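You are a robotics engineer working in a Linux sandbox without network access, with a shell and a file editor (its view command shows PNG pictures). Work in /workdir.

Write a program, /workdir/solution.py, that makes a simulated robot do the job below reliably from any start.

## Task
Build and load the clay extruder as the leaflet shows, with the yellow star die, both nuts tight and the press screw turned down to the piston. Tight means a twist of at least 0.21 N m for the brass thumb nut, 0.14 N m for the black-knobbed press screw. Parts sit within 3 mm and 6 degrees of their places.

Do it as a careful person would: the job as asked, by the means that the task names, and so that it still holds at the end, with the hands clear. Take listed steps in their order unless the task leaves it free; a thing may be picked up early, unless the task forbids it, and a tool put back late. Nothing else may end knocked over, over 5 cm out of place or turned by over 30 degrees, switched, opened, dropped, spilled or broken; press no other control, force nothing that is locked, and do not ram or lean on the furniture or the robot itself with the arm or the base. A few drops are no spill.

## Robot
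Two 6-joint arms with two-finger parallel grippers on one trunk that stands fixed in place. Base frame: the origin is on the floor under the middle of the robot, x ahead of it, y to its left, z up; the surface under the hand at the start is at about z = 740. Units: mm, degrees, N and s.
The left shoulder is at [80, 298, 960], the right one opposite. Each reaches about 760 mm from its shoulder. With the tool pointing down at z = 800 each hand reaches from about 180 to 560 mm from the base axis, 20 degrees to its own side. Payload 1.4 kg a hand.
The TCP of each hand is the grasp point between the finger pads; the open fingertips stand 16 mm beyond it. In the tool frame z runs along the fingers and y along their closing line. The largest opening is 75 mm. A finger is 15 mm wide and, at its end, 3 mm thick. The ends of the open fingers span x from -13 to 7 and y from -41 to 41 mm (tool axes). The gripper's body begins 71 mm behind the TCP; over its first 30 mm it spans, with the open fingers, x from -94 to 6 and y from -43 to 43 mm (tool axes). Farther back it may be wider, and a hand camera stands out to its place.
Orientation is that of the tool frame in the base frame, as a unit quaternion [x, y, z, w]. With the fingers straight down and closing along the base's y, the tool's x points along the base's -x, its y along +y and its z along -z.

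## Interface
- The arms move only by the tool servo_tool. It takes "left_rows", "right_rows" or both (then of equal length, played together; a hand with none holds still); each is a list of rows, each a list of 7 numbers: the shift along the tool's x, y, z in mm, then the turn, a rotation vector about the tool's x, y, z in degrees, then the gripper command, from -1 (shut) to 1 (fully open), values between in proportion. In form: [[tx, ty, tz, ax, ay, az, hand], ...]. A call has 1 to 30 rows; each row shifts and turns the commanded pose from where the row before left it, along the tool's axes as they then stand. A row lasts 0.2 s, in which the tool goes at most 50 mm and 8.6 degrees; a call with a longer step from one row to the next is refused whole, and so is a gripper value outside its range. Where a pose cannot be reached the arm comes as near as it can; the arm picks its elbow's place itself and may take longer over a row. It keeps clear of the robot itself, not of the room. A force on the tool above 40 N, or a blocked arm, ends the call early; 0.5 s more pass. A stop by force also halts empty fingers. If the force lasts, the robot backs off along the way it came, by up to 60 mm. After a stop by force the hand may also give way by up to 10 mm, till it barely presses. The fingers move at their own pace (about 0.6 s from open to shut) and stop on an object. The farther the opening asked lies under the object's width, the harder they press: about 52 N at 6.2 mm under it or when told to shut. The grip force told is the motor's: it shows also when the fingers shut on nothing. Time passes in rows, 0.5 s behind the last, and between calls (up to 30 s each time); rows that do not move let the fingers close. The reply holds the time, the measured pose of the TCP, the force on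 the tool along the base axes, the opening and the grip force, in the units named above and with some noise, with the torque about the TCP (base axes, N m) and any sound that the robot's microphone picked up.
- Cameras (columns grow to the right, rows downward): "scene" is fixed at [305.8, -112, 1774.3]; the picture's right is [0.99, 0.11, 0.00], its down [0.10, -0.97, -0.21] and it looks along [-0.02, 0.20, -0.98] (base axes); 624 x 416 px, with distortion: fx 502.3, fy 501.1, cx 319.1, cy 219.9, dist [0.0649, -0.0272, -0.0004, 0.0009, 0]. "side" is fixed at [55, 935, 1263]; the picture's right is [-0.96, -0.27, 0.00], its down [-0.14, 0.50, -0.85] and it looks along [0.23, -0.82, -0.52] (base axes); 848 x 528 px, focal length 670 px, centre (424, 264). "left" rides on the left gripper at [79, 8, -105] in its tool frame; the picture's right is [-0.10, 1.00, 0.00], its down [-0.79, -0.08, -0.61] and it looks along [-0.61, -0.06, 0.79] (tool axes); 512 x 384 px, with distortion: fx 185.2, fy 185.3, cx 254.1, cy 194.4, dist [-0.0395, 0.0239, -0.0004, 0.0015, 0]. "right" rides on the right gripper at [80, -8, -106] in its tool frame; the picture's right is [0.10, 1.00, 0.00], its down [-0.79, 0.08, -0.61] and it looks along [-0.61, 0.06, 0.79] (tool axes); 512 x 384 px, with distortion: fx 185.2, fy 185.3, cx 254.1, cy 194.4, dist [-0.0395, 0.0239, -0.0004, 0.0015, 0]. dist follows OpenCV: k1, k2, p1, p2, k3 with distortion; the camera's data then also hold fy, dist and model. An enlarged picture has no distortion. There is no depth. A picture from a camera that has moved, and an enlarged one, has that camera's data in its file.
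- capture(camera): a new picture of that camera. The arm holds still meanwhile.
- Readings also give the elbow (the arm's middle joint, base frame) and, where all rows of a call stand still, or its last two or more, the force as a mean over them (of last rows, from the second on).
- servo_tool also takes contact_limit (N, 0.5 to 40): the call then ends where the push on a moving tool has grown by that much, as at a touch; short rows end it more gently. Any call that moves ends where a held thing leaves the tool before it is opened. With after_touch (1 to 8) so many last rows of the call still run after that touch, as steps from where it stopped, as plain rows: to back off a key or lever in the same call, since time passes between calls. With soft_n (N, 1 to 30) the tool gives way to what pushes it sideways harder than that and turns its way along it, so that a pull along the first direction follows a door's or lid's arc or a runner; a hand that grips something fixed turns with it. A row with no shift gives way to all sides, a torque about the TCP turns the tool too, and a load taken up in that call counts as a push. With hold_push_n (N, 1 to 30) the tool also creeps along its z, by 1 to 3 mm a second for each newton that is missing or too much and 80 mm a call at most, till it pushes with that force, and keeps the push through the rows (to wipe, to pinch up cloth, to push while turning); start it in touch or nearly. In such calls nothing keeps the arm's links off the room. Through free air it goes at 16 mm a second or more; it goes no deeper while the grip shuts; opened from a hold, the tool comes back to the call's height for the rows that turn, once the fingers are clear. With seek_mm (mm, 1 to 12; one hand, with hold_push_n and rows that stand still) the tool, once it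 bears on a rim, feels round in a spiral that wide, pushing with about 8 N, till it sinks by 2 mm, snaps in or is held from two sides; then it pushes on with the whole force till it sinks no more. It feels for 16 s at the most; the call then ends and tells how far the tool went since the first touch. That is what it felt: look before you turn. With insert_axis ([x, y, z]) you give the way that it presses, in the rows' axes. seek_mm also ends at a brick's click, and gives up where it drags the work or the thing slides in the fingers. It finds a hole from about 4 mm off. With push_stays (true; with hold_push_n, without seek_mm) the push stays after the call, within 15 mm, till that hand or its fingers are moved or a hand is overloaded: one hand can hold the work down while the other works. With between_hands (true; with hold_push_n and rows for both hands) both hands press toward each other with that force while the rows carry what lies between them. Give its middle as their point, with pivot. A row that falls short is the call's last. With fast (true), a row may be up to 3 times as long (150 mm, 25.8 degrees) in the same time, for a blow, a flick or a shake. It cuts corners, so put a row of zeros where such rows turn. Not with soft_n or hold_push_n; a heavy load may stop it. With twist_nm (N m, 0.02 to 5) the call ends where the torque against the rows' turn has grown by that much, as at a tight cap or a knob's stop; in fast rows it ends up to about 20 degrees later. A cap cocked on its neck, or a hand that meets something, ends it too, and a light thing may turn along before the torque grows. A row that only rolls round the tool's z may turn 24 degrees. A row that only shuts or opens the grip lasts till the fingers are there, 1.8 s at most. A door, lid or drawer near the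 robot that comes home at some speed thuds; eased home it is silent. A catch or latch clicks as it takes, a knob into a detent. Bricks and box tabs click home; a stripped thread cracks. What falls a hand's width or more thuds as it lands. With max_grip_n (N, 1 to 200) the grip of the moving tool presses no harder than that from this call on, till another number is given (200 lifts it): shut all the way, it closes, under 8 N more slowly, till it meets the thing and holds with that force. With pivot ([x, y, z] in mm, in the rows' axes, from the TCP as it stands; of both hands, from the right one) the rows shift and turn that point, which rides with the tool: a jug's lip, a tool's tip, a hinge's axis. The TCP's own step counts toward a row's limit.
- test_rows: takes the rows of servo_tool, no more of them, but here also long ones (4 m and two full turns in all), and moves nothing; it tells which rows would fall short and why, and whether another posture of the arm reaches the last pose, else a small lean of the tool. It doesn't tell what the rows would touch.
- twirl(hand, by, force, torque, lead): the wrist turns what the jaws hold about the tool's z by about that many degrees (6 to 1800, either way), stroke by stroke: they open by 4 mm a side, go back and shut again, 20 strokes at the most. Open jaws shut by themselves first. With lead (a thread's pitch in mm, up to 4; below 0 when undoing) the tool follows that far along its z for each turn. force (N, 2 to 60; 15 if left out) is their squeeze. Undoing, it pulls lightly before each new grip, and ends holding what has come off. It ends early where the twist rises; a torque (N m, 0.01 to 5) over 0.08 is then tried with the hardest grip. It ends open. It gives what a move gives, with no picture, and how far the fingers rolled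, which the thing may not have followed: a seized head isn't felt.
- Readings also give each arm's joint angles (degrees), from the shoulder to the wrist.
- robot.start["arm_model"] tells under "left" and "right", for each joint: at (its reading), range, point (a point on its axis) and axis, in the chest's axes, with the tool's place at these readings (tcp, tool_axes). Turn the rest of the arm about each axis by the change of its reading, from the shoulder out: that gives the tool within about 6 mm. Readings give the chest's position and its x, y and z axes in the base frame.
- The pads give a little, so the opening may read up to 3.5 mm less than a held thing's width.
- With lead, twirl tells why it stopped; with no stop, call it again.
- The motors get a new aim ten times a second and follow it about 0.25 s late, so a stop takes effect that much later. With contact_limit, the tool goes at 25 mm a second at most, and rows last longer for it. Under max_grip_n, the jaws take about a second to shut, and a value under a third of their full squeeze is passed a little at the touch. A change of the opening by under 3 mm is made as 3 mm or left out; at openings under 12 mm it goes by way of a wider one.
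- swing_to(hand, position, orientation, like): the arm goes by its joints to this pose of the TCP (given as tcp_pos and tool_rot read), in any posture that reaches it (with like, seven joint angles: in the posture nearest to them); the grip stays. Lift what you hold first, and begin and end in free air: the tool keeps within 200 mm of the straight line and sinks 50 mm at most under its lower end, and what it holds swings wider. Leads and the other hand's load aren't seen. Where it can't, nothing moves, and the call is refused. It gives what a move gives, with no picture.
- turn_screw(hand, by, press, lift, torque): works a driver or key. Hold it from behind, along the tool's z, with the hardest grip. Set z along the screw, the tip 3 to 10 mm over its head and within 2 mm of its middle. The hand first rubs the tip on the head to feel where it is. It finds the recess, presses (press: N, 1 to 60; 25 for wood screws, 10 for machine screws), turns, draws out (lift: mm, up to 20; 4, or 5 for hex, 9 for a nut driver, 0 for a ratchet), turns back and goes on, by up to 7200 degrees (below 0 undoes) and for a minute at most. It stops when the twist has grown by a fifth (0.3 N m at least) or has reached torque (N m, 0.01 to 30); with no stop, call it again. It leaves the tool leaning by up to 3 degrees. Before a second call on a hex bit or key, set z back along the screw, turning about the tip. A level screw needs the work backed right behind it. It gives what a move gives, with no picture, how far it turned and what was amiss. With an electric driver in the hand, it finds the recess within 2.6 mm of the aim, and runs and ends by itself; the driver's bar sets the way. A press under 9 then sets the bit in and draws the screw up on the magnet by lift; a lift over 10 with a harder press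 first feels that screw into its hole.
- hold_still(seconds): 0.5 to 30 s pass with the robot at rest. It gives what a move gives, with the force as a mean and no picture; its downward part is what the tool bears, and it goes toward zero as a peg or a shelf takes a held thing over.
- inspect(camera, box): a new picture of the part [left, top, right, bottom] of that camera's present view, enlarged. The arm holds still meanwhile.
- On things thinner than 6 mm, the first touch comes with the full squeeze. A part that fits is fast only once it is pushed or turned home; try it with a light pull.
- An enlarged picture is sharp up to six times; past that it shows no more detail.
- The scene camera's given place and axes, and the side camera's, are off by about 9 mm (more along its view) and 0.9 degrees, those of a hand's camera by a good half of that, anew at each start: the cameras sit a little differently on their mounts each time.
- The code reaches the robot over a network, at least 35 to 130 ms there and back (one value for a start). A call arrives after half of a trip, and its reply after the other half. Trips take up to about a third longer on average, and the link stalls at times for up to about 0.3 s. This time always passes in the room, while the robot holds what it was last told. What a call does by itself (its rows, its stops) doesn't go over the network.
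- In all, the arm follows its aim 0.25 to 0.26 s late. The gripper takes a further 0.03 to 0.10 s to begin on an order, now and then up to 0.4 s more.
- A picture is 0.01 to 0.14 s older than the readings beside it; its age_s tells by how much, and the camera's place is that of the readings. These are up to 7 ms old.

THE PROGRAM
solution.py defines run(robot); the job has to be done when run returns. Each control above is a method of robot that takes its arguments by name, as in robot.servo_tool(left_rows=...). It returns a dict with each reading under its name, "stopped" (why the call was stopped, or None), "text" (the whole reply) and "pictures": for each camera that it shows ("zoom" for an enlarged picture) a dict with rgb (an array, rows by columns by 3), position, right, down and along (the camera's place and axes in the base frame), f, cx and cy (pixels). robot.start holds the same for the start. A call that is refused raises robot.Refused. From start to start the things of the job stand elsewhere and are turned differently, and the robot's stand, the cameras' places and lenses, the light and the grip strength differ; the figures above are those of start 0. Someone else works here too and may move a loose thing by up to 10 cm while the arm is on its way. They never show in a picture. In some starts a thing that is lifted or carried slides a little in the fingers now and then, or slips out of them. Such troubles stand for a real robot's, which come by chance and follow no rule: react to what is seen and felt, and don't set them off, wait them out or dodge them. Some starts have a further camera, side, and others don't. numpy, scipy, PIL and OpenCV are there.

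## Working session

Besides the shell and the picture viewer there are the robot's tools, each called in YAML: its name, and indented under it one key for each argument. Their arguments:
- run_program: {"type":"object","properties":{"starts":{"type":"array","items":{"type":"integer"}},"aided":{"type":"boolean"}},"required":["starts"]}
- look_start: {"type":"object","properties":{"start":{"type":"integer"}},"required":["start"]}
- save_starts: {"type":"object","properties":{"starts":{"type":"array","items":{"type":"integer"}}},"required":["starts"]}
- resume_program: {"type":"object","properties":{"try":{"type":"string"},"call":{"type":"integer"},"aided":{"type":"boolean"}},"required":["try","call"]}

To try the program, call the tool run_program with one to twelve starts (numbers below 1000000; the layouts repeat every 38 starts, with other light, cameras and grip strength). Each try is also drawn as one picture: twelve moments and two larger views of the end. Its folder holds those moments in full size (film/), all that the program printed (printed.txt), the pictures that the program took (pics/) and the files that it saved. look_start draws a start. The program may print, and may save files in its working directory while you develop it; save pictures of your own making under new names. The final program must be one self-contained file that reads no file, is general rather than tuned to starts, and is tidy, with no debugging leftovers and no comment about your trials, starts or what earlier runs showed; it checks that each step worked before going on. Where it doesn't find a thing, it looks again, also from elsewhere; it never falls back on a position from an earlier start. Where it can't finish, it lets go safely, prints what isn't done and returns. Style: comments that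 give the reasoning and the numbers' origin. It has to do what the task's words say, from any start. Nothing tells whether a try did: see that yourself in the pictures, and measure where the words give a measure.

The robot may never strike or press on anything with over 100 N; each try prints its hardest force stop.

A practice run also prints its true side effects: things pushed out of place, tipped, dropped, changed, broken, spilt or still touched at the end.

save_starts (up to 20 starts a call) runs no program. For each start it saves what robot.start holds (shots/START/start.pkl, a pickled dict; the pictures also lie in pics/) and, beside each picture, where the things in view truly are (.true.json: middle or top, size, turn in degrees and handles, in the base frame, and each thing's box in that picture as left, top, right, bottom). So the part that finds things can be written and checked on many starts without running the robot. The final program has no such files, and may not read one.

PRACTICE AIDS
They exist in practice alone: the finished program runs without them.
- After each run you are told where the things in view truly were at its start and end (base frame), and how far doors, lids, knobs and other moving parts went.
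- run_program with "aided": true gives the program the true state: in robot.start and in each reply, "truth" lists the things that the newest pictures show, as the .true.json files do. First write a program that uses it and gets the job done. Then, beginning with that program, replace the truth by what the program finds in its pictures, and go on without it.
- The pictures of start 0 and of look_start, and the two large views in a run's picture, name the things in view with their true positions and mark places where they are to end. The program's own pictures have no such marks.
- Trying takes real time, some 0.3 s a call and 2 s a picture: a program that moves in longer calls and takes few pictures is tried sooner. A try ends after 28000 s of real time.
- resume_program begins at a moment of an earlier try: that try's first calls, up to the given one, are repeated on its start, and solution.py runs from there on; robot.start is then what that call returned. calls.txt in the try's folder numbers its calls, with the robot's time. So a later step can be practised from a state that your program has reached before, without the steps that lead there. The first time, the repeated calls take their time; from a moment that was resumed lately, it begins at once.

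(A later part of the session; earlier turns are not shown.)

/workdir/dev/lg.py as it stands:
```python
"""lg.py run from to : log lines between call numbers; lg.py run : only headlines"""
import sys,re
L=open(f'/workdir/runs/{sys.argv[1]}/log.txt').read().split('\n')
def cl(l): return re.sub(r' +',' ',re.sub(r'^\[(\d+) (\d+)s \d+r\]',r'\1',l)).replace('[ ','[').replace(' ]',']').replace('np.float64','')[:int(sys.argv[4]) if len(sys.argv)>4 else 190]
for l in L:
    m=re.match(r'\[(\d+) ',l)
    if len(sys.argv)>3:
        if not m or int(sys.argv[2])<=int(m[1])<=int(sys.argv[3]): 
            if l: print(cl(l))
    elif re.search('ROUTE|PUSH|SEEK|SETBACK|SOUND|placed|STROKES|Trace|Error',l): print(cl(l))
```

```bash
cd /workdir; sed -n 1,470p src/80_job.py
```

```text
# -------------------------------------------------------------------- the job

class Job:
    """What is known of the bench, and the steps that build the extruder on it."""

    def __init__(self, robot):
        self.robot = robot
        self.arms = [Arm(robot, name) for name in SHOULDERS]
        # Until the bench is found, all that is lower than the rods' tips counts as solid.
        self.fixtures = [Thing(PLATFORM), Thing(Shape(Box(400, 900, 700, 905, x=600)))]
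        self.loose, self.built, self.clutter = [], [], []
        self.stand = self.scene_camera = None
        self.surveyed = None    # the scene camera's picture at the last survey
        self.doubted = []       # where a close look or a grip has missed a part
        self.cleared = []       # the kinds that have been moved aside, once for each time
        self.leg = None         # the present or last carry of a part
        self.gripped = None     # where the held part last sat for certain, in the tool's frame
        self.aimed_at = None    # the arm and the tool pose to blame for a setback
        self.inserting = False  # whether the held part is in a grip that serves at its seat

    def things(self, but=None):
        return [t for t in (*self.fixtures, *self.clutter, *self.loose, *self.built) if t is not but]

    def travel(self, arm, goal, margin=20):
        path = free_path(arm, goal, [GROUND, *self.things()], arm.held, margin)
        if len(path) == 1:
            arm.go(goal, pace=28 if arm.held else 42)
        else:
            arm.follow(path, pace=28 if arm.held else 42)

    def park(self, arm):
        """Swings the arm out to its side, clear of the other arm and of the scene camera's view."""
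        goal = np.array([85 if arm.name == "left" else -85, -5, 12, -14, 0, 0])
        if abs(goal - arm.q).max() > 5:
            self.travel(arm, goal)

    def only(self, arm):
        for other in self.arms:
            if other is not arm:
                self.park(other)

    def find_bench(self):
        for arm in sorted(self.arms, key=lambda arm: -abs(arm.tool[1, 3])):
            self.park(arm)
        self.scene_camera, base = find_bench(self.robot)
        self.fixtures = [Thing(Shape(BLOCK)), Thing(PLATFORM, base)]
        self.stand = Thing(STAND)
        self.built = [self.stand]
        for arm in self.arms:
            arm.model.given_shoulder = base @ SHOULDERS[arm.name]
            arm.model.update()

    def lookouts(self, arm, points):
        """Random postures from which the hand's camera sees all the points, each with the room round it."""
        toward = apply(inv(arm.model.shoulder), points.mean(0))
        middle = np.array([np.degrees(np.arctan2(toward[1], toward[0])), 30, 10, -17, 0, 0])
        for q in middle + np.random.default_rng(1).uniform(-1, 1, (2500, 6)) * (35, 40, 45, 33, 30, 80):
            q[3] -= q[1] + q[2]     # drawn as the hand's pitch
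            seen = apply(inv(arm.model.frames(q, 0)[6] @ arm.model.mount), points)
            # The hand camera sees 54 degrees to the sides and 46 up; the fingers fill its lower part.
            if (room(q) > 10 and (abs(seen[:, 0]) < seen[:, 2]).all() and norm(seen.mean(0)) < 520
                    and (abs(seen[:, 1] + .25 * seen[:, 2]) < .6 * seen[:, 2]).all()):
                yield q, gap(arm, q, [GROUND, *self.things()], enough=80)

    def calibrate(self, arm):
        """Looks at the stand from postures that tell most about the arm's errors."""
        self.only(arm)
        postures = [(q, room_left, arm.model.camera(q, 0)[1]) for q, room_left in self.lookouts(arm, STAND.corners)]
        for _ in range(min(14, len(postures))):
            known = len(arm.model.records)
            if known >= 8:
                return
            margin = 35 if known else 75    # before the first picture the hand may be 40 mm off

            def worth(posture):
                q, room_left, slopes = posture
                gain = np.linalg.slogdet(arm.model.REST + slopes @ arm.model.cov @ slopes.T)[1]
                return gain - abs(q - arm.q).max() / 50 - 100 * (room_left < margin)

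            q = postures.pop(int(np.argmax([worth(p) for p in postures])))[0]
            self.travel(arm, q, margin=30 if known else 60)
            sight = arm.look(self.loose, None, Shape(Box(75, 110, 0, ROD_TOP + 20)).corners)
            found = sight.find_camera(wide=known < 4)
            if found.score > .4 and found.count > 30:
                gained = np.linalg.inv(found.cov) - np.linalg.inv(sight.doubt)
                arm.model.learn(arm.q, arm.trail, found.pose, gained)
        raise Setback(f"the {arm.name} camera does not find the stand")

    def missing(self):
        """The kinds of the parts that are neither built in nor known to lie about."""
        kinds = [step.kind for step in STEPS]
        for part in (*self.built[1:], *self.loose):
            kinds.remove(part.kind)
        return kinds

    def doubts(self, spot):
        """How often a part has been missed at that spot."""
        return sum(norm((spot - other)[:2]) < 12 for other in self.doubted)

    def overview(self):
        for arm in self.arms:
            self.park(arm)
        return zoom(self.robot, "scene")

    def unmoved(self, things, view):
        """Those things that look the same in the scene camera's view as at the last survey, or are hidden."""
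        kept = []
        for thing in things:
            before, points = self.surveyed.tone, apply(thing.place, thing.shape.skin)
            change = norm(view.tone * np.median(before / view.tone, (0, 1)) - before)[..., None]
            pixels = view.project(apply(inv(self.scene_camera), points))
            shown = view.shows(pixels)
            for built in self.built:
                local = inv(built.place)
                shown &= ~built.shape.hides(apply(local, points), (local @ self.scene_camera)[:3, 3])
            # Grain changes the tone by less than 1; a thing that has moved changes it along most of its edges.
            say('   change', getattr(getattr(thing, 'kind', 0), 'name', 'clutter'), (view.sample(change, pixels)[shown] > 1.5).sum() / max(shown.sum(), 1), np.percentile(view.sample(change, pixels), 70))
            if (view.sample(change, pixels)[shown] > 1.5).sum() <= .3 * shown.sum():
                kept.append(thing)
        return kept

    def anything_moved(self):
        things = self.loose + self.clutter
        return self.unmoved(things, self.overview()) != things

    def survey(self, wanted=None):
        """Finds the loose things anew. For a wanted part that the scene camera misses, the hands look round."""
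        whole = self.overview()
        tiles = [Shape(Box(120, 110, TABLE, 40, x, y)).corners for y in range(-400, 401, 200) for x in (-120, 100)]
        survey = Survey([whole, *map(self.scene_view, tiles)], self.scene_camera, self.stand)
        found = self.fit_stand(Sight(survey.views, self.scene_camera, spread(.1, .02), self.things()))
        say('  scene stand', found.score, found.count, untwist(found.pose))
        moved = norm(apply(found.pose, STAND.corners) - apply(self.stand.place, STAND.corners)).max()
        if found.score > .45 and moved > 3:     # a smaller shift is left to the hands' cameras
            self.move_stand(found.pose)
        self.loose = [part for part in self.loose if part.perched or self.unmoved([part], whole)]
        self.clutter, self.surveyed = survey.find_clutter(), whole
        self.add_parts(survey)
        self.clutter += survey.find_pale_dies([self.fixtures[0], *self.built, *self.loose])
        for base in (self.stand, self.fixtures[0]):
            if wanted in self.missing():
                self.seek_on(base, wanted, survey)
        for x, y in product((-90, 130), (0, 200, -200, 400, -400)):
            if wanted not in self.missing() or any(part.kind is wanted for part in self.loose):
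                return
            self.look_round(self.arms[y < 0], x, y)
        self.add_parts(survey, wary=False)

    def scene_view(self, points):
        return zoom(self.robot, "scene", apply(inv(self.scene_camera), points), 1)

    def view_from(self, arm, eye, region):
        """Brings the hand's camera as near to the eye point as it gets with the region in view, if at all."""
        postures = [q for q, room_left in self.lookouts(arm, region) if room_left > 40]
        if postures:
            self.only(arm)
            self.travel(arm, min(postures, key=lambda q: norm(arm.model.camera(q, 0)[0][:3, 3] - eye)))
        return bool(postures)

    def look_round(self, arm, x, y):
        """Seeks the missing parts about a spot, with a hand's camera from straight above."""
        region = Shape(Box(100, 100, TABLE, 0, x, y)).corners
        if self.view_from(arm, (x, y, 300), region):
            quarters = [(region + corner * (1, 1, 0) + (0, 0, 20)) / 2 for corner in region[region[:, 2] == 0]]
            sight = arm.look([], None, *quarters)
            self.add_parts(Survey(sight.views, sight.camera, self.stand))

    def seek_on(self, base, kind, survey):
        """Seeks a part that may have landed on the base or against it, from above and from both sides."""
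        things, region, relief = self.things(), base.surround(25), Relief(self.things())
        spots = grid(region.min(0), region.max(0), 4.5)
        spots[:, 2] = relief.under(spots) + 10
        spots = spots[[survey.share(kind.colour, spot + kind.disc) > .3 for spot in spots]]
        if len(spots) == 0:
            return
        region = Shape(Box(*np.ptp(spots, axis=0)[:2] / 2 + 30, 0, spots[:, 2].max() + 30,
                           *(spots.min(0) + spots.max(0))[:2] / 2)).corners
        sights = [Sight([self.scene_view(region)], self.scene_camera, spread(.7, .02), things)]
        for arm, side in zip(self.arms, (1, -1)):
            if self.view_from(arm, base.middle * (1, 1, 0) + (-140, 150 * side, 340), region):
                sights.append(arm.look([GROUND, *things], region))
        fits = rummage(sights, kind, spots, relief)
        say('SEEK', kind.name, len(spots), len(sights), [(round(float(f.score), 2), round(f.count), apply(f.pose, kind.head).round(), round(lean(f.pose))) for f in fits[:4]], dump(locals()))
        for found in fits:
            part = Part(kind, found.pose, perched=True)
            if (found.score > .33 and self.doubts(part.middle) < 2
                    and survey.share(kind.colour, apply(part.place, kind.inside)) > .4):
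                # A slug that has fallen into the barrel is where it belongs, and can't be taken out.
                home = kind is SLUG and self.built[-1].distance(part.middle[None]) < -5
                (self.built if home else self.loose).append(part)
                return

    def add_parts(self, survey, wary=True):
        for thing in self.things():
            survey.claim(thing, 20 if thing is self.stand else TABLE)
        self.loose += survey.find_parts(self.missing(), [self.fixtures[0], *self.built, *self.loose],
                                        lambda spot: wary * self.doubts(spot))
        say('SURVEY', [(p.kind.name, p.place[:3, 3].round(), round(lean(p.place))) for p in self.loose], len(self.clutter))

    def stack_before(self, step):
        """The parts of all earlier steps, at their seats."""
        number = next(n for n, other in enumerate(STEPS) if other is step)
        return [Thing(s.kind.shape, self.stand.place @ s.spot @ shift(z=s.seat)) for s in STEPS[:number]]

    def resting_sites(self, kind, place, things):
        """For each arm, the ways to take a part from a place or lay it there."""
        return [Site(arm, kind, place, self.lift_for(kind, place), things, self.play(place),
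                     steepest=100 if self.over_stand(place) else 61) for arm in self.arms]

    def seat_sites(self, step, things):
        """The ways to hold a part at its seat. At the end of the arms' reach no grip
        clears the rods all the way down, and the holder must slide the rest by itself."""
        for arm, early in product(self.arms, (0, 14, 28) if step.kind is HOLDER else (0,)):
            height = step.release + early
            site = Site(arm, step.kind, self.stand.place @ step.spot @ shift(z=height), max(ROD_TOP + 12 - height, 25),
                        things, play=3, slant=30, steepest=100, turns=2 * bool(step.kind.pitch))
            blind = (site.tools @ arm.model.mount)[..., 2, 2] > .2      # the camera looks up, away from the stand
            site.costs += early / 2 + 10 * blind
            if step.kind is SCREW:      # held by the knob's faces it swings too easily to be set on its thread
                site.costs[SCREW.widths == KNOB_THICK] = np.inf
            yield site

    def route(self, part, step, things, aside=False, clear_of=()):
        """The first leg of the cheapest way to the seat and whether it is the only one, or None.

        A part that is only moved aside for now must stay within reach when its step comes.
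        A leg costs about 5; laying the part down on the way is counted as 8 more.
        """
        starts = self.resting_sites(part.kind, part.place, things)
        things = things + (self.stack_before(step) if aside else [])
        ends = list(self.seat_sites(step, things))
        way, least = None, 60
        for start, end in () if aside else product(starts, ends):
            if leg := best_leg(start, end, least):
                way, least = (leg, True), leg.cost
        detours = []
        spots = self.free_spots(part.kind, part.kind.rests(lean(part.place)), [*things, *clear_of])
        for place in (T for T in spots if norm((T - part.place)[:3, 3]) > 60) if least > 14 else ():
            stops = self.resting_sites(part.kind, place, things)
            for start, stop in zip(starts, stops):
                if first := best_leg(start, stop, least - 9):
                    for again, end in product(stops, ends):
                        if second := best_leg(again, end, least - 8 - first.cost):
                            way, least = (first, False), first.cost + second.cost + 8
                    detours.append((-first.cost - lean(place) / 10, (first, False)))
        if not way and detours and lean(part.place) > 45:       # a tipped part may need more legs
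            return best(detours, 1)[0]
        return way

    def over_stand(self, place):
        return (abs(apply(inv(self.stand.place), place[:3, 3])[:2]) < STAND.high[:2] + 5).all()

    def play(self, place):
        """By how much the fingers must open beyond a part's width; the rods leave them little room."""
        return 4 if self.over_stand(place) else 7

    def lift_for(self, kind, place):
        """How far a part must be lifted before it may be carried off, or the hand to be clear of it."""
        heights = apply(place, kind.shape.corners)[:, 2]
        return max(HOVER, np.ptp(heights) - 60, (ROD_TOP + 10 - heights.min()) * self.over_stand(place))

    def free_spots(self, kind, rests, things):
        """Places on the board, well clear of all else, where a part could lie in one of these ways."""
        for rest in rests:
            rest = settled(kind, shift(-120) @ rest, self.stand)
            for x, y in product((-160, -125, -90, -50, -10, 60), range(-275, 276, 50)):
                place = shift(*(x, y) - apply(rest, kind.head)[:2]) @ rest
                skin = apply(place, kind.shape.skin[::3])
                on_board = BOARD.distance(skin * (1, 1, 0) - (0, 0, 6)).max() < -5
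                if on_board and clearance(np.c_[skin, 0 * skin[:, 0]], things) > 15:
                    yield place

    def slide(self, arm, T, stride=25):
        """Takes the tool straight up or down to T, in strides that each correct the one before.
        A way up ends with the arm's reach. Returns by how much the tool stays below its goal."""
        start = arm.tool
        while T[2, 3] > start[2, 3] and room(arm.rough_joints(T)) < 3:
            T = shift(z=-3) @ T
        n = int(np.ceil(norm((T - start)[:3, 3]) / stride))
        for k in range(1, n + 1):
            arm.go(arm.joints(shift(z=(start[2, 3] - T[2, 3]) * (1 - k / n)) @ T), pace=12)
        return T[2, 3] - arm.tool[2, 3]

    def lift(self, arm, rise):
        """Takes the hand straight up. A short first stride tells if it is caught, before it drags anything."""
        start = arm.tool
        for height in (12, rise) if rise > 14 else (12,):
            if all(self.slide(arm, shift(z=height) @ start) > 8 for _ in range(2)):
                arm.relax()
                raise Stuck(f"the {arm.name} hand is caught")

    def look_at(self, arm, thing, margin=12):
        return arm.look([GROUND, *self.things()], thing.surround(margin))

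    def measure(self, arm, part):
        """Measures a loose part with the hand's camera."""
        kind, sight, head = part.kind, self.look_at(arm, part, 22), apply(part.place, part.kind.head)
        sight.hiders.remove(part)
        if part.perched:
            found = sight.find(kind.shape, part.place, spread(3, 3, 1.5, 3, 3, 3), wide=True)
        else:
            found = locate(sight, kind, head, kind.lies_like(part.place), self.stand, on_top=False, tries=600)
        say('  measure', kind.name, found.score, found.count, apply(found.pose, kind.head) - head, lean(found.pose))
        # A poor fit may only be due to the light, if the part has been found there again.
        enough = (.25 if kind.round else .45) * (.6 if self.doubts(part.middle) else 1)
        if found.score < enough + .25:
            askew = rummage([sight], kind, grid(head - 18, head + 19, 3), Relief(self.things(part)))[0]
            say('  askew', askew.score, askew.count, apply(askew.pose, kind.head) - head, lean(askew.pose))
            if askew.score > max(found.score, enough) + .15 and askew.count > .6 * found.count:
                found = askew
        if found.score < enough:
            self.doubted.append(part.middle)
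            self.loose.remove(part)
            raise Setback(f"the {kind.name} is not where it was")
        part.place = found.pose
        # The other dies, one green and one blue, have the same outline, and glare may bleach them from afar.
        if kind is DIE and sight.greenish(apply(part.place, kind.inside)):
            self.loose.remove(part)
            self.fixtures.append(part)
            raise Setback("this die is not the yellow one")

    def pick(self, part, leg):
        """Takes the part and lifts it, unless a close look shows that the grip must be planned anew."""
        arm, kind, grip = leg.arm, part.kind, part.kind.grips[leg.grip]
        width, lift, play = kind.widths[leg.grip], self.lift_for(kind, part.place), self.play(part.place)
        self.only(arm)
        arm.opening = min(75, width + (play if self.over_stand(part.place) else 24))
        self.travel(arm, arm.joints(shift(z=lift) @ leg.start))
        if self.over_stand(part.place):
            self.slide(arm, shift(z=HOVER) @ leg.start)
        self.measure(arm, part)
        tools = kind.alike(part.place) @ grip
        tool = tools[norm((tools - leg.start)[:, :3, :3].reshape(-1, 9)).argmin()]
        change, q, things = untwist(inv(leg.start) @ tool), arm.rough_joints(tool), self.things(part)
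        if norm(change[:3]) > 15 or norm(change[3:]) > 12 or room(q) < 1 or gap(arm, q, things, width + play) < 0:
            self.back_off(arm)
            return False
        opening = arm.opening = max((min(75, width + extra) for extra in (18, 14, 10, 7, play)),
                                    key=lambda w: min(gap(arm, q, things, w), (w - width) / 2))
        self.slide(arm, shift(z=HOVER - 15) @ tool)
        arm.settle(shift(z=HOVER - 15) @ tool, (2.5, min(2, (opening - width) / 4), 5))
        self.slide(arm, shift(z=1) @ tool, 15)
        arm.settle(tool, (2.5, 2, 1.3))
        off = untwist(inv(arm.tool) @ tool)
        if norm(off[:3]) > 7:
            raise Setback(f"the hand does not get to the {kind.name}")
        arm.grip(0, max_grip_n=kind.squeeze)
        say('  gripped', width, arm.width, off)
        if not arm.grips(width):
            arm.grip(opening)
            self.doubted.append(part.middle)
            raise Setback(f"the fingers missed the {kind.name}")
        self.loose.remove(part)
        # The flat pads have centred the part between them and turned it square.
        arm.held, part.place = part, twist(off * (1, 0, 1, 0, 1, 0)) @ inv(grip)
        self.leg, self.gripped = leg._replace(start=tool), part.place
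        self.lift(arm, lift)
        return True

    def check_hand(self, arm, suspected=None):
        """Measures how the part sits in the fingers, since it may have slid or dropped.

        Edges behind the part can feign a slide. They look different from higher up,
        so a suspected slide is believed only if a picture from there shows it, too.
        """
        part = arm.held
        if not arm.grips(part.kind.widths[self.leg.grip]):
            raise Setback(f"the {part.kind.name} slipped out of the fingers")
        sight = arm.look(self.things(), Thing(part.shape, arm.tool @ part.place).surround(10))
        sight.doubt, tool, kind, before = spread(.1, .03), arm.tool, part.kind, self.gripped

        def fit(place, slide, swing):
            return sight.find(part.shape, tool @ place, held_doubt(kind, place, slide, swing), wide=True)

        # Each fit comes with the lead in score that it needs over the plain one.
        fits = [(fit(before, 0, 0), 0), (fit(before, 4, 8), .04 if suspected is None else .15)]
        if suspected is not None:
            fits.append((fit(suspected, .8, 1.5), .04))
        elif max(found.score for found, _ in fits) < .45:
            fits.append((fit(find_swung(sight, kind, tool, before), 2, 4), .2))
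        choice = np.argmax([found.score - lead for found, lead in fits])
        place = inv(tool) @ fits[choice][0].pose
        say('  hand', arm.width, fits[0][0].score, max(f.score for f, _ in fits[1:]), untwist(place @ inv(before)), 'choice', choice, [round(float(f.score), 2) for f, _ in fits], 'foot', (place - part.place)[:3, 3])
        if choice and suspected is None:
            self.slide(arm, shift(z=15) @ tool)
            return self.check_hand(arm, place)
        part.place = place
        if choice:
            self.gripped = place
            if abs(untwist(place @ inv(before))[4]) > 20:   # the hand would no longer fit where it was to go
                self.inserting = False
                raise Setback(f"the {kind.name} has swung in the fingers")

    def let_go(self, arm):
        """Opens only as far as there is room: between the rods, fingers would wedge and lift the stand."""
        arm.relax()
        widths = [min(75, arm.width + 1.5 + extra) for extra in (12, 9, 6, 4.5, 3)]
        arm.grip(next((w for w in widths if gap(arm, arm.q, self.things(), w) > 2), widths[-1]))
        arm.held = None

    def leave(self, arm):
        """Lets the held part go where it is, on the stand."""
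        part, place = arm.held, arm.tool @ arm.held.place
        self.let_go(arm)
        part.place, part.perched, part.rejected = place, True, False
        self.loose.append(part)

    def set_down(self, arm, tool, place):
        """Lays the held part down at the place, with the tool near the given pose."""
        part, self.aimed_at = arm.held, (arm, tool)
        lift = self.lift_for(part.kind, place)
        self.travel(arm, arm.joints(shift(z=lift) @ tool))
        self.check_hand(arm)
        tool = self.aim(arm, tool, place)
        self.slide(arm, shift(z=4) @ tool)
        arm.bear(tool, (0, 0, -1), part.middle, 4)
        self.let_go(arm)
        part.place, part.perched = place, part.perched and self.over_stand(place)
        self.loose.append(part)
        self.slide(arm, shift(z=lift) @ tool)

    def put_away(self, arm):
        """Lays the held part down where that is easiest as it sits in the fingers, or else where it was taken."""
        part, things = arm.held, self.things()
        skin = apply(self.leg.start @ part.place, part.shape.skin)
        back = shift(z=max((floor_under(skin, self.stand) - skin[:, 2]).max(), 0)) @ self.leg.start
        plans = [(-np.inf, (back, back @ part.place))]
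        for place in self.free_spots(part.kind, part.kind.rests(180), things):
            site = Site(arm, Held(part, arm.width), place, self.lift_for(part.kind, place), things)
            if found := best_attitude([site]):
                cost, (tool,) = found
                plans.append((-cost - lean(place) / 20, (tool, place)))
        say('PUT AWAY', part.kind.name, max(p[0] for p in plans), untwist(best(plans, 1)[0][1]))
        self.set_down(arm, *best(plans, 1)[0])

    def next_leg(self, part, step, aside=False):
        """The part to move next, its leg, and whether that ends at the seat; or None.
        If loose parts bar every way, the nearest of those is moved aside first."""
        if way := self.route(part, step, self.things(part), aside):
            return part, *way
        if self.route(part, step, [thing for thing in self.things() if thing not in self.loose], aside):
            around = Thing(Shape(Cylinder(130, 0, 80)), shift(*part.middle[:2]))
            for other in sorted(self.loose, key=lambda other: norm(other.middle - part.middle))[1:4]:
                if way := self.route(other, LAST_STEP[other.kind], self.things(other), True, [around]):
                    return other, *way

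    def take(self, part, leg, direct):
        """Makes one leg with the part. Tells whether it is now held in a grip that serves at its seat."""
        say('ROUTE', part.kind.name, leg.arm.name, leg.cost, part.kind.widths[leg.grip], untwist(part.kind.grips[leg.grip] @ DOWN), leg.end[:3, 3], direct)
        self.leg, self.aimed_at = leg, (leg.arm, leg.start)
        if not self.pick(part, leg):
            return False
        self.aimed_at = leg.arm, leg.end
        if not direct:
            self.set_down(leg.arm, leg.end, leg.end @ inv(part.kind.grips[leg.grip]))
        return direct

    def grip_cost(self, kind, place, things, limit):
        """The cost of the easiest grip on a part at that place, or the limit."""
        legs = [best_leg(site, site, limit) for site in self.resting_sites(kind, place, things)]
        return min([leg.cost for leg in legs if leg], default=limit)

    def shoves(self, part):
        """The free level shifts of a part, best first: to where a grip is easy, or else toward open space."""
        things, skin, rated = self.things(part), apply(shift(z=3) @ part.place, part.shape.skin), []
        for yaw in range(0, 360, 30):
            for length in range(10, 91, 10):
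                move = length * Rz(yaw)[:3, 0]
                if clearance(np.c_[skin + move, np.zeros(len(skin))], things) < 0:
```

```bash
cd /workdir; python3 dev/lg.py 050_start59 76 97 220 | grep -v "change\|drift"; echo ...; python3 dev/lg.py 050_start59 1055 1075 220 | grep -v "change\|drift"
```

```text
77 cam miss [-0.54 -0.15 -0.58 -0.02 0.12 0.01]
77 CHECKPOINT prepared
79 ROUTE press screw right 21.06 14.3 [0. 29.2 64.85 0. 127.28 127.28] [-125.01 -283.17 50.27] False
81 measure press screw 0.53 121.1 [1.03 -1.51 3.39] 72.95
81 SETBACK a pose is out of reach
96 scene stand 0.74 1433.7 [-0.48 -0.34 0. 0.03 0.05 -0.03]
96 SURVEY [('die holder', array([-81., 249., 0.]), 0), ('yoke', array([-54., -171., 0.]), 0), ('barrel', array([-41., 165., 0.]), 0), ('spacer', array([54., 160., 0.]), 0), ('spacer', array([54., 230., 0.]), 0), ('white 
96 ROUTE white tile left 6.67 50 [-5. 0. 21.25 0. -30. 0.] [-5. 0. 31.25] True
...
1055 tight 0.47 -19.82 26.9 [3.3 0.3 0.1] [0.09 0. 0.33]
1056 tight 0.5 -20.72 26.9 [2. 0.2 -0.6] [-0.05 0.03 0.53]
1059 CHECKPOINT thumb nut
1061 SETBACK no hand gets at the press screw
1072 scene stand 0.72 1676.3 [-2.15 -0.44 0.01 0.04 0.18 -0.61]
1072 SURVEY [('press screw', array([102., -183., 6.]), 75)] 4
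1072 SETBACK no hand gets at the press screw
```

```bash
cd /workdir; sed -n 470,914p src/80_job.py
```

```text
                if clearance(np.c_[skin + move, np.zeros(len(skin))], things) < 0:
                    break
                if length % 30 == 0:
                    place = settled(part.kind, shift(*move) @ part.place, self.stand)
                    x, y, _ = apply(place, part.kind.centre)
                    worth = min(np.hypot(x, y), 180) / 10 - abs(x + 100) / 20
                    rated.append((worth - self.grip_cost(part.kind, place, things, 40), move))
        return best(rated, 20)

    def plan_push(self, part):
        """The arm and the poses of the shut fingers that push a part through its middle, or None."""
        skin, centre = apply(part.place, part.shape.skin), apply(part.place, part.kind.centre)
        low, lift = skin[:, 2].min(), self.lift_for(part.kind, part.place)
        for move in self.shoves(part):
            way, plans = move / norm(move), []
            rear = centre + way * ((skin - centre) @ way).min()
            for arm, z in product(self.arms, (low + 7, min(centre[2] + 3, low + 18))):
                spots = np.linspace(rear - 14 * way, rear + move - 5 * way, int(norm(move) / 15) + 2)
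                sites = [Site(arm, Poke, shift(*spot[:2], z), lift * (n in (0, len(spots) - 1)),
                              self.things(part if n else None), play=0) for n, spot in enumerate(spots)]
                if push := best_attitude(sites):
                    plans.append((-push[0], (arm, push[1])))
            if plans:
                say('PUSH', part.kind.name, centre, move, max(p[0] for p in plans))
                return best(plans, 1)[0]

    def push(self, part):
        """Pushes a part that no grip reaches a little way off, and finds it again."""
        if not (plan := self.plan_push(part)):
            self.loose.remove(part)     # perhaps it was seen wrongly
            raise Setback(f"no hand gets at the {part.kind.name}")
        (arm, tools), lift = plan, self.lift_for(part.kind, part.place)
        self.only(arm)
        arm.grip(0, max_grip_n=15)
        self.travel(arm, arm.joints(shift(z=lift) @ tools[0]))
        self.loose.remove(part)
        arm.failures.append(tools[0])
        self.slide(arm, shift(z=20) @ tools[0])
        arm.settle(shift(z=20) @ tools[0], (2, 2, 3))
        self.slide(arm, tools[0], 10)
        for tool in (*tools[1:], tools[-2]):
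            arm.go(arm.joints(tool), pace=5)
        self.lift(arm, lift)
        self.survey(part.kind)

    def hemmed_in(self, part):
        """Whether the stack will have grown in the way of every easy grip when the part is due."""
        things = [*self.fixtures, *self.clutter, self.stand, *self.stack_before(LAST_STEP[part.kind])]
        near = norm((part.middle - self.stand.middle)[:2]) < 220
        return near and self.grip_cost(part.kind, part.place, things, 14) == 14

    def clear_ahead(self, step):
        """Moves the parts of later steps away from the stand while they can still be reached."""
        for part in [part for part in self.loose if part.kind is not step.kind]:
            while self.cleared.count(part.kind) < 4 and self.hemmed_in(part):
                self.cleared.append(part.kind)
                if way := self.next_leg(part, LAST_STEP[part.kind], aside=True):
                    self.take(*way)

    def fetch(self, step):
        """Gets a part into a grip that serves at its seat, laying it down on the way if need be."""
        self.clear_ahead(step)
        for _ in range(7):
            parts = [part for part in self.loose if part.kind is step.kind]
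            if not parts:
                raise Setback(f"the {step.kind.name} is not to be seen")
            part = min(parts, key=lambda part: norm(part.place[:3, 3] - step.spot[:3, 3]))
            if not (way := self.next_leg(part, step)):
                self.push(part)
            elif self.take(*way):
                return
        raise Setback(f"the {step.kind.name} does not come into a good grip")

    def move_stand(self, place):
        for part in self.built[1:]:
            part.place = place @ inv(self.stand.place) @ part.place
        self.stand.place = place

    def fit_stand(self, sight):
        """From some sides little of the stand shows, so the parts that sit closely on its rods are fitted too."""
        rigid = [self.stand, *(part for part in self.built[1:] if part.kind in (HOLDER, SPACER, YOKE))]
        sight = Sight(sight.views, sight.camera, sight.doubt, [h for h in sight.hiders if h not in rigid])
        level = shift(*self.stand.place[:2, 3]) @ Rz(heading(self.stand.place))
        found = sight.find(Group(*rigid), level, spread(1, 1, .2, .05, .05, .5))
        if found.score < .55:
            pushed = sight.find(Group(*rigid), level, spread(6, 6, .2, .05, .05, 4), wide=True)
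            return pushed if pushed.score > found.score + .08 else found
        return found

    def find_stand(self, arm, region, elsewhere=True):
        """Measures the stand, if possible from where the hand is, and returns the pictures with one of the region."""
        held = [Thing(arm.held.shape, arm.tool @ arm.held.place)] if arm.held else []
        sight = arm.look([*self.things(), *held], None, region)
        found = self.fit_stand(sight)
        say('  stand', found.score, found.count, untwist(found.pose))
        if found.score < .4 or found.count < 60:
            back = arm.q
            if not (elsewhere and self.view_from(arm, (-150, 0, 330), STAND.corners)):
                raise Setback("the stand is not where it was")
            sight = self.find_stand(arm, region, elsewhere=False)
            self.travel(arm, back)
            return sight
        sight.doubt = carried(found.cov, inv(sight.camera) @ found.pose)
        self.move_stand(found.pose)
        if len(self.built) > 2:     # the stand alone, since the parts on its rods have some play
            self.move_stand(sight.find(STAND, found.pose, spread(.5, .5, .1, .02, .02, .3), self.stand).pose)
        return sight

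    def find_seat(self, arm, step):
        """Where the held part has to go."""
        near = Thing(Shape(Box(35, 75, step.entry - 20, step.entry)), self.stand.place)
        sight = self.find_stand(arm, near.surround(0))
        seat = self.stand.place @ step.spot
        for part in self.built[1:]:
            if part.kind is step.into:
                found = sight.find(part.shape, part.place, spread(.7, .7, .15, .1, .1, .4), part)
                seat[:3, 3] += seat[:3, :2] @ (inv(seat) @ found.pose)[:2, 3]
        say('  seat', untwist(self.stand.place), 'off', (inv(self.stand.place @ step.spot) @ seat)[:2, 3])
        return seat

    def aim(self, arm, planned, place):
        """The tool pose near the planned one that brings the held part to the place."""
        part = arm.held
        would = inv(place) @ planned @ part.place
        alike = 360 / len(part.kind.turns)
        yaw = heading(would) if part.kind.round else round(heading(would) / alike) * alike
        return place @ Rz(yaw) @ inv(part.place)

    def feel_in(self, arm, mouth, depth, reach=2.5):
        """Slides the held part to and fro over the mouth, pressing lightly; tells whether it sank in.

        The sweeps run along the arm's reach, each a little further to one side. The hand's height
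        is known to 2 mm only, so over a shallow seat it first touches the rim to learn it.
        """
        part, axes = arm.held, arm.axes_at(mouth)

        def foot():
            return (inv(axes) @ arm.tool @ part.place)[:3, 3]

        def press(spot, force, rows, yaw=0):
            tool = self.aim(arm, self.leg.end, pose(mouth[:3, :3], apply(axes, spot)) @ Rz(yaw))
            arm.bear(tool, axes[:3, :3] @ force, part.place[:3, 3], rows)
            say('  press', np.array(spot), np.array(force), 'foot', foot(), 'turn', untwist(tool @ inv(arm.tool))[3:], np.array(arm.reply['ft_force']))
            if norm(foot()[:2]) > (8.5 if part.kind in (SPACER, NUT) else 13):
                raise Setback(f"the {part.kind.name} slid off its seat")
            return foot()[2]

        if depth < SHALLOW:
            sunk = max(press((-RIM, 0, -5), (0, 0, 0), 5), -1.5) - .55 * depth
        else:
            sunk = -3
            if foot()[2] < sunk or press((0, 0, -6.5), (0, 0, 0), 5) < sunk:
                return True
        drag, way = (.6, 1) if depth < SHALLOW else (.3, -np.sign(foot()[0]))
        for sweep, side in enumerate(np.array((0, 1, 1, -1, -1, 2, 2, -2, -2, 0)) * reach / 3):
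            end = reach * min(1 + sweep / 4, 1.6)
            for push in range(4):
                x, y, _ = foot()
                # A bar that doesn't slide may be on one rod only; a slight turn finds the other.
                yaw = (0, 1.3, -1.3, 0)[push] * way * (part.kind in (HOLDER, YOKE) and sweep > 0)
                if press((way * end, 1.6 * side - .6 * y, -1), (way * drag, 0, -2.5), 3 if push else 5, yaw) < sunk:
                    return True
                if way * foot()[0] > .5 * end or drag == 3:
                    break
                drag = min(drag + (.15 if way * (foot()[0] - x) > 2.5 else .5), 3)     # once sliding, it runs on
            drag, way = .65 * drag + .25, -way
        return False

    def lower(self, arm, step, goal):
        """Lets the held part down to a height over its seat, and there draws it toward the middle."""
        part, seat, pull = arm.held, self.stand.place @ step.spot, np.zeros(2)
        force = 1.5 * (goal < step.seat + 3)

        def foot():
            return (inv(seat) @ arm.tool @ part.place)[:3, 3]

        for _ in range(14):
            before = foot()[2]
            to = max(goal, before - 16)
            push = seat[:3, :3] @ (*pull, -force * (to == goal))
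            arm.bear(self.aim(arm, self.leg.end, seat @ shift(z=to)), push, part.place[:3, 3],
                     int(abs(before - to) / 4) + 2)
            say('  lower', to, pull, foot(), np.array(arm.reply['ft_force']))
            if foot()[2] > to + (6 if to > goal else 2.6):
                if step.entry == ROD_TOP and foot()[2] < min(goal + 30, ROD_NECK - 20):
                    return      # well down the rods, it slides the rest more easily by itself
                if not self.feel_in(arm, seat @ shift(z=max(foot()[2], goal + 5.6)), 6, 1.5):
                    if foot()[2] < goal + 5:    # perhaps it has only slid in the fingers; a look will tell
                        return
                    break
            elif to == goal:
                if norm(foot()[:2]) < 1 or norm(pull) > 1:
                    return
                pull -= .7 * foot()[:2] / norm(foot()[:2])
        raise Setback(f"the {part.kind.name} jams")

    def catch_thread(self, arm, seat):
        """Turns the held part a little, since it would tip off if let go before. A light pull tests it."""
        part = arm.held
        axis = seat @ shift(z=(inv(seat) @ arm.tool @ part.place)[2, 3])
        tools = [axis @ Rz(-yaw) @ inv(axis) @ self.aim(arm, self.leg.end, axis) for yaw in range(0, 26, 5)]
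        arm.bear(tools[0], (0, 0, -2.5), part.place[:3, 3], 4)
        say('  centred', (inv(seat) @ arm.tool @ part.place)[:3, 3])
        arm.follow([arm.joints(tool) for tool in tools[1:]], pace=10, push=2)
        low = arm.tool[2, 3]
        arm.bear(shift(z=8.5) @ tools[-1], (0, 0, 0), PADS, 4)
        say('  pull', (inv(seat) @ axis)[:3, 3], (inv(seat) @ arm.tool @ part.place)[:3, 3], arm.tool[2, 3] - low)
        if arm.tool[2, 3] > low + 3:
            raise Setback(f"the {part.kind.name} does not catch its thread")
        arm.bear(tools[-1], (0, 0, 0), PADS, 3)

    def insert(self, step):
        arm = self.leg.arm
        part, top = arm.held, max(ROD_TOP + 12, step.release + 25)
        seat, depth = self.stand.place @ step.spot, step.entry - step.release
        release = (inv(seat) @ self.leg.end @ inv(part.kind.grips[self.leg.grip]))[2, 3]

        def at(z):
            return self.aim(arm, self.leg.end, seat @ shift(z=z))

        extra = min((14, 7, 0), key=lambda dz: arm.strain(arm.rough_joints(at(top + dz))) - dz / 10)
        self.travel(arm, arm.joints(at(top + extra)))
        self.check_hand(arm)
        seat = self.find_seat(arm, step)
        if top > step.entry + 20:
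            arm.settle(at(top), (2.5, 1.5, 5), part.place)
            self.slide(arm, at(step.entry + 12))
            self.check_hand(arm)
            seat = self.find_seat(arm, step)
        aside = arm.axes_at(seat)[:3, 0] * -RIM * (depth < SHALLOW)
        arm.settle(shift(*aside) @ at(step.entry + 6), (2.5, .7, 4), part.place)
        entered = self.feel_in(arm, seat @ shift(z=step.entry), depth)
        if entered and step.entry > ROD_NECK > step.release:
            entered = self.feel_in(arm, seat @ shift(z=ROD_NECK), 6, 1.5)
        if part.kind.pitch:
            self.catch_thread(arm, seat)
        elif entered or depth < SHALLOW:    # in a shallow seat it can't fall, and a look will tell
            self.lower(arm, step, release)
        else:
            raise Setback(f"the {part.kind.name} does not go in")
        tool = arm.tool
        self.leave(arm)
        self.slide(arm, shift(z=25) @ tool)
        self.confirm(arm, part, step)
        self.slide(arm, shift(z=max(25, top - release - 10)) @ tool, 35)

    def confirm(self, arm, part, step):
        """Counts the part as built in, if a picture shows it at its seat."""
        seat = step.spot @ shift(z=step.release if part.kind.pitch else step.seat)
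        left = inv(self.stand.place @ seat) @ part.place
        part.place = self.stand.place @ seat @ shift(*left[:2, 3]) @ Rz(heading(left))
        sight = self.find_stand(arm, part.surround(12))
        found = sight.find(part.shape, part.place, spread(1.5, 1.5, 1.5, 2, 2, 1 + part.kind.spin), part, wide=True)
        if found.count > 20 and found.score < .4:
            askew = sight.find(part.shape, part.place, spread(4, 4, 3, 15, 15, 1 + part.kind.spin), part, wide=True)
            found = askew if askew.score > found.score + .1 else found
        off = inv(self.stand.place @ seat) @ found.pose
        say('placed', part.kind.name, arm.width, found.score, found.count, untwist(off))
        part.place = found.pose
        if found.count > 20:        # the barrel may hide the slug
            if found.score < .25:
                self.loose.remove(part)
                raise Setback(f"the {part.kind.name} did not stay at its seat")
            # Threads and the barrel leave play; the tile's recess is only 2 deep.
            slack = {NUT: 2.5, SCREW: 2.5, SLUG: 2.5, TILE: .65}.get(part.kind, 1)
            turned = not part.kind.round and min(abs(heading(off @ T)) for T in part.kind.turns) > 4
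            if turned or norm(off[:2, 3]) > 2.8 * slack or abs(off[2, 3]) > 2 * slack or lean(off) > 2.5 * slack:
                part.rejected = True
                raise Setback(f"the {part.kind.name} does not sit right")
        self.loose.remove(part)
        self.built.append(part)
        part.place = self.stand.place @ seat @ Rz(heading(off) if part.kind.round else 0)

    def landed(self, step):
        """Whether a part that left the fingers early has slid into its seat by itself."""
        seat = Part(step.kind, self.stand.place @ step.spot @ shift(z=step.seat))
        near = [part for part in self.loose if part.kind is step.kind and not part.rejected
                and norm(part.middle - seat.middle) < 12]
        if near and not step.kind.pitch and self.view_from(self.arms[0], (-150, 0, 300), seat.surround(40)):
            with suppress(Setback):
                self.confirm(self.arms[0], near[0], step)
                return True
        return False

    def plan_strokes(self, part, step):
        """The arm and the grip that best turn the part, and the headings of one stroke."""
        kind, plans = part.kind, []
        for arm in self.arms:
            site = Site(arm, kind, shift(*part.place[:2, 3], step.seat + 1), 25, self.things(part),
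                        play=12, slant=42, steepest=100)
            if stroke := best_stroke(site, np.flatnonzero(kind.widths == kind.width), STROKE // 15):
                cost, grip, first = stroke
                plans.append((-cost - 2 * (arm is not self.leg.arm), (arm, grip, first)))
        if not plans:
            raise Setback(f"no hand can turn the {kind.name}")
        arm, grip, first = best(plans, 1)[0]
        say('STROKES', arm.name, -max(p[0] for p in plans), untwist(kind.grips[grip] @ DOWN), first)
        return arm, kind.grips[grip], np.linspace(first, first - STROKE, 17)

    def find_on_thread(self, arm, part):
        """Finds the part anew, since each stroke may push the loose stand a little.
        Its height follows from the turns more exactly than from a picture."""
        found = self.look_at(arm, part).find(part.shape, part.place, spread(1.5, 1.5, 1, .3, .3, part.kind.spin),
                                             part, wide=True)
        say('STROKE seen', found.score, untwist(inv(self.stand.place @ shift(y=round(part.place[1, 3] / 57) * 57)) @ found.pose), part.place[2, 3] - self.stand.place[2, 3])
        if found.score < .3:
            if self.doubts(part.middle):    # missed twice: it has come off
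                self.built.remove(part)
            self.doubted.append(part.middle)
            raise Setback(f"the {part.kind.name} is not on its thread")
        part.place = shift(*found.pose[:2, 3], part.place[2, 3]) @ Rz(heading(found.pose))

    def thread(self, step):
        """Turns the part down stroke by stroke till it meets its seat, and tightens it."""
        part, kind = self.built[-1], step.kind
        arm, grip, headings = self.plan_strokes(part, step)

        def tool(yaw, above=0):
            return shift(*part.place[:3, 3]) @ Rz(yaw) @ shift(z=above) @ grip

        self.only(arm)
        arm.opening, self.aimed_at = kind.width + 14, (arm, tool(headings[1]))
        self.travel(arm, arm.joints(arm.behind(tool(headings[0]), 42)))
        self.find_on_thread(arm, part)
        arm.settle(arm.behind(tool(headings[0]), 25), (3, 2, 5), tries=2)
        arm.go(arm.joints(tool(headings[0], 2)), pace=12)
        stalled = False
        for _ in range(int(2 * 360 / STROKE * (step.release - step.seat) / kind.pitch)):
            self.find_on_thread(arm, part)
            above = part.place[2, 3] - self.stand.place[2, 3] - step.seat
            if stalled and above < 1.8:
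                break
            arm.settle(tool(headings[0]), (3, 3, 1.7), tries=2)
            say('    begin', (arm.tool @ inv(grip) - part.place)[:3, 3])
            arm.grip(0, max_grip_n=kind.turning_grip)
            path = [arm.joints(tool(yaw)) for yaw in headings]
            try:
                arm.follow(path[1:], pace=14, push=1.5 * (above > step.release - step.seat - 3), twist_nm=.15)
                stalled = False
            except Setback:
                stalled = True
            say('    end', (arm.tool @ inv(grip) - part.place)[:3, 3], heading(arm.tool @ inv(grip)) - headings[0], arm.width, stalled, np.array(arm.reply['ft_force']), np.array(arm.reply['ft_torque']))
            done = int(np.argmin([norm(q - arm.q) for q in path]))
            part.place = shift(z=-min(above, kind.pitch * (headings[0] - headings[done]) / 360)) @ part.place
            arm.grip(kind.width + 14)
            # The way back is raised: open fingers that rub on the yoke would turn the whole stand.
            back = [tool(yaw, 4) for yaw in headings[1:done][::-1]] + [tool(headings[0])]
            arm.follow([arm.joints(T) for T in back], pace=14)
        else:
            raise Setback(f"the {kind.name} does not come down")
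        checkpoint(self, 'threaded')
        self.tighten(arm, part, [tool(yaw) for yaw in np.arange(headings[2], headings[-1], -1)])
        arm.go(arm.joints(arm.behind(arm.tool, 42)), pace=12)

    def tighten(self, arm, part, tools):
        """Turns on in small steps, with the hardest grip, until the twist is enough."""
        arm.go(arm.joints(tools[0]), pace=10)
        arm.settle(tools[0], (2.5, 2.5, 1.7), tries=3)
        arm.grip(0, max_grip_n=200)
        for before, tool in zip(tools, tools[1:]):
            q = arm.joints(tool)
            step = 10 * (q - arm.joints(before))
            arm.send([arm.lead(q, step)])
            torque = arm.twist_on(apply(part.place, part.kind.head), step)[5]
            say('   tight', torque, heading(arm.tool @ inv(tools[0])), arm.width, np.array(arm.reply['ft_force']), np.array(arm.reply['ft_torque']))
            if torque > part.kind.tight:
                break
        self.let_go(arm)
        if torque < part.kind.tight:
            raise Setback(f"the {part.kind.name} does not get tight")

    def back_off(self, arm):
        """Takes the hand straight up, till it and its load are above what stands near."""
        points = [apply(arm.tool, (0, 0, FINGER_Z[-1]))]
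        if arm.held:
            points += list(apply(arm.tool @ arm.held.place, arm.held.shape.corners))
        tops = [apply(t.place, t.shape.corners)[:, 2].max() for t in (*self.loose, *self.built)
                if norm(t.middle[:2] - points[0][:2]) < t.shape.reach + 50]
        rise = max(tops, default=30) + 12 - np.min(points, 0)[2]
        if rise > 3:
            self.lift(arm, rise)

    def recover(self, keep):
        """Frees both hands after a setback. A part that is still held is kept, or else put away."""
        for arm in self.arms:
            if arm.held and not arm.grips(arm.held.kind.widths[self.leg.grip]):
                arm.held = None
            if not arm.held and arm.opening == 0:
                self.let_go(arm)
            try:
                self.back_off(arm)
            except Stuck:
                if not arm.held:
                    raise
                self.leave(arm)
                self.back_off(arm)
            if arm.held and not keep:
                self.put_away(arm)

    def carry_out(self, number, step):
        """Does one of the leaflet's steps, and starts it over after each setback."""
        for attempt in range(10):
            try:
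                self.aimed_at = None
                if attempt:
                    self.recover(keep=attempt % 2 and self.inserting)
                due, holding = len(self.built) <= number, any(arm.held for arm in self.arms)
                if not holding and (attempt or self.anything_moved()):
                    self.survey(step.kind if due else None)
                if due and not self.landed(step):
                    if not holding:
                        self.inserting = False
                        self.fetch(step)
                    self.inserting = True
                    self.insert(step)
                    self.aimed_at = None
                if step.kind.pitch:
                    self.thread(step)
                return True
            except Setback as trouble:
                print(f"Setback with the {step.kind.name}: {trouble}.")
                say('SETBACK', trouble)
                if self.aimed_at:
                    arm, tool = self.aimed_at
                    arm.failures.append(tool)
        return False

    def prepare(self):
        self.find_bench()
        self.survey()
        for arm in self.arms[::-1]:
            self.calibrate(arm)
        self.fixtures[1].place = arm.model.shoulder @ inv(SHOULDERS[arm.name])
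        checkpoint(self, 'prepared')

    def finish(self):
        """Puts down what is still held and takes both hands clear."""
        for _ in range(3):
            try:
                self.recover(keep=False)
                for arm in self.arms:
                    self.park(arm)
                return
            except Setback as trouble:
                print(f"Setback while clearing the hands: {trouble}.")
```

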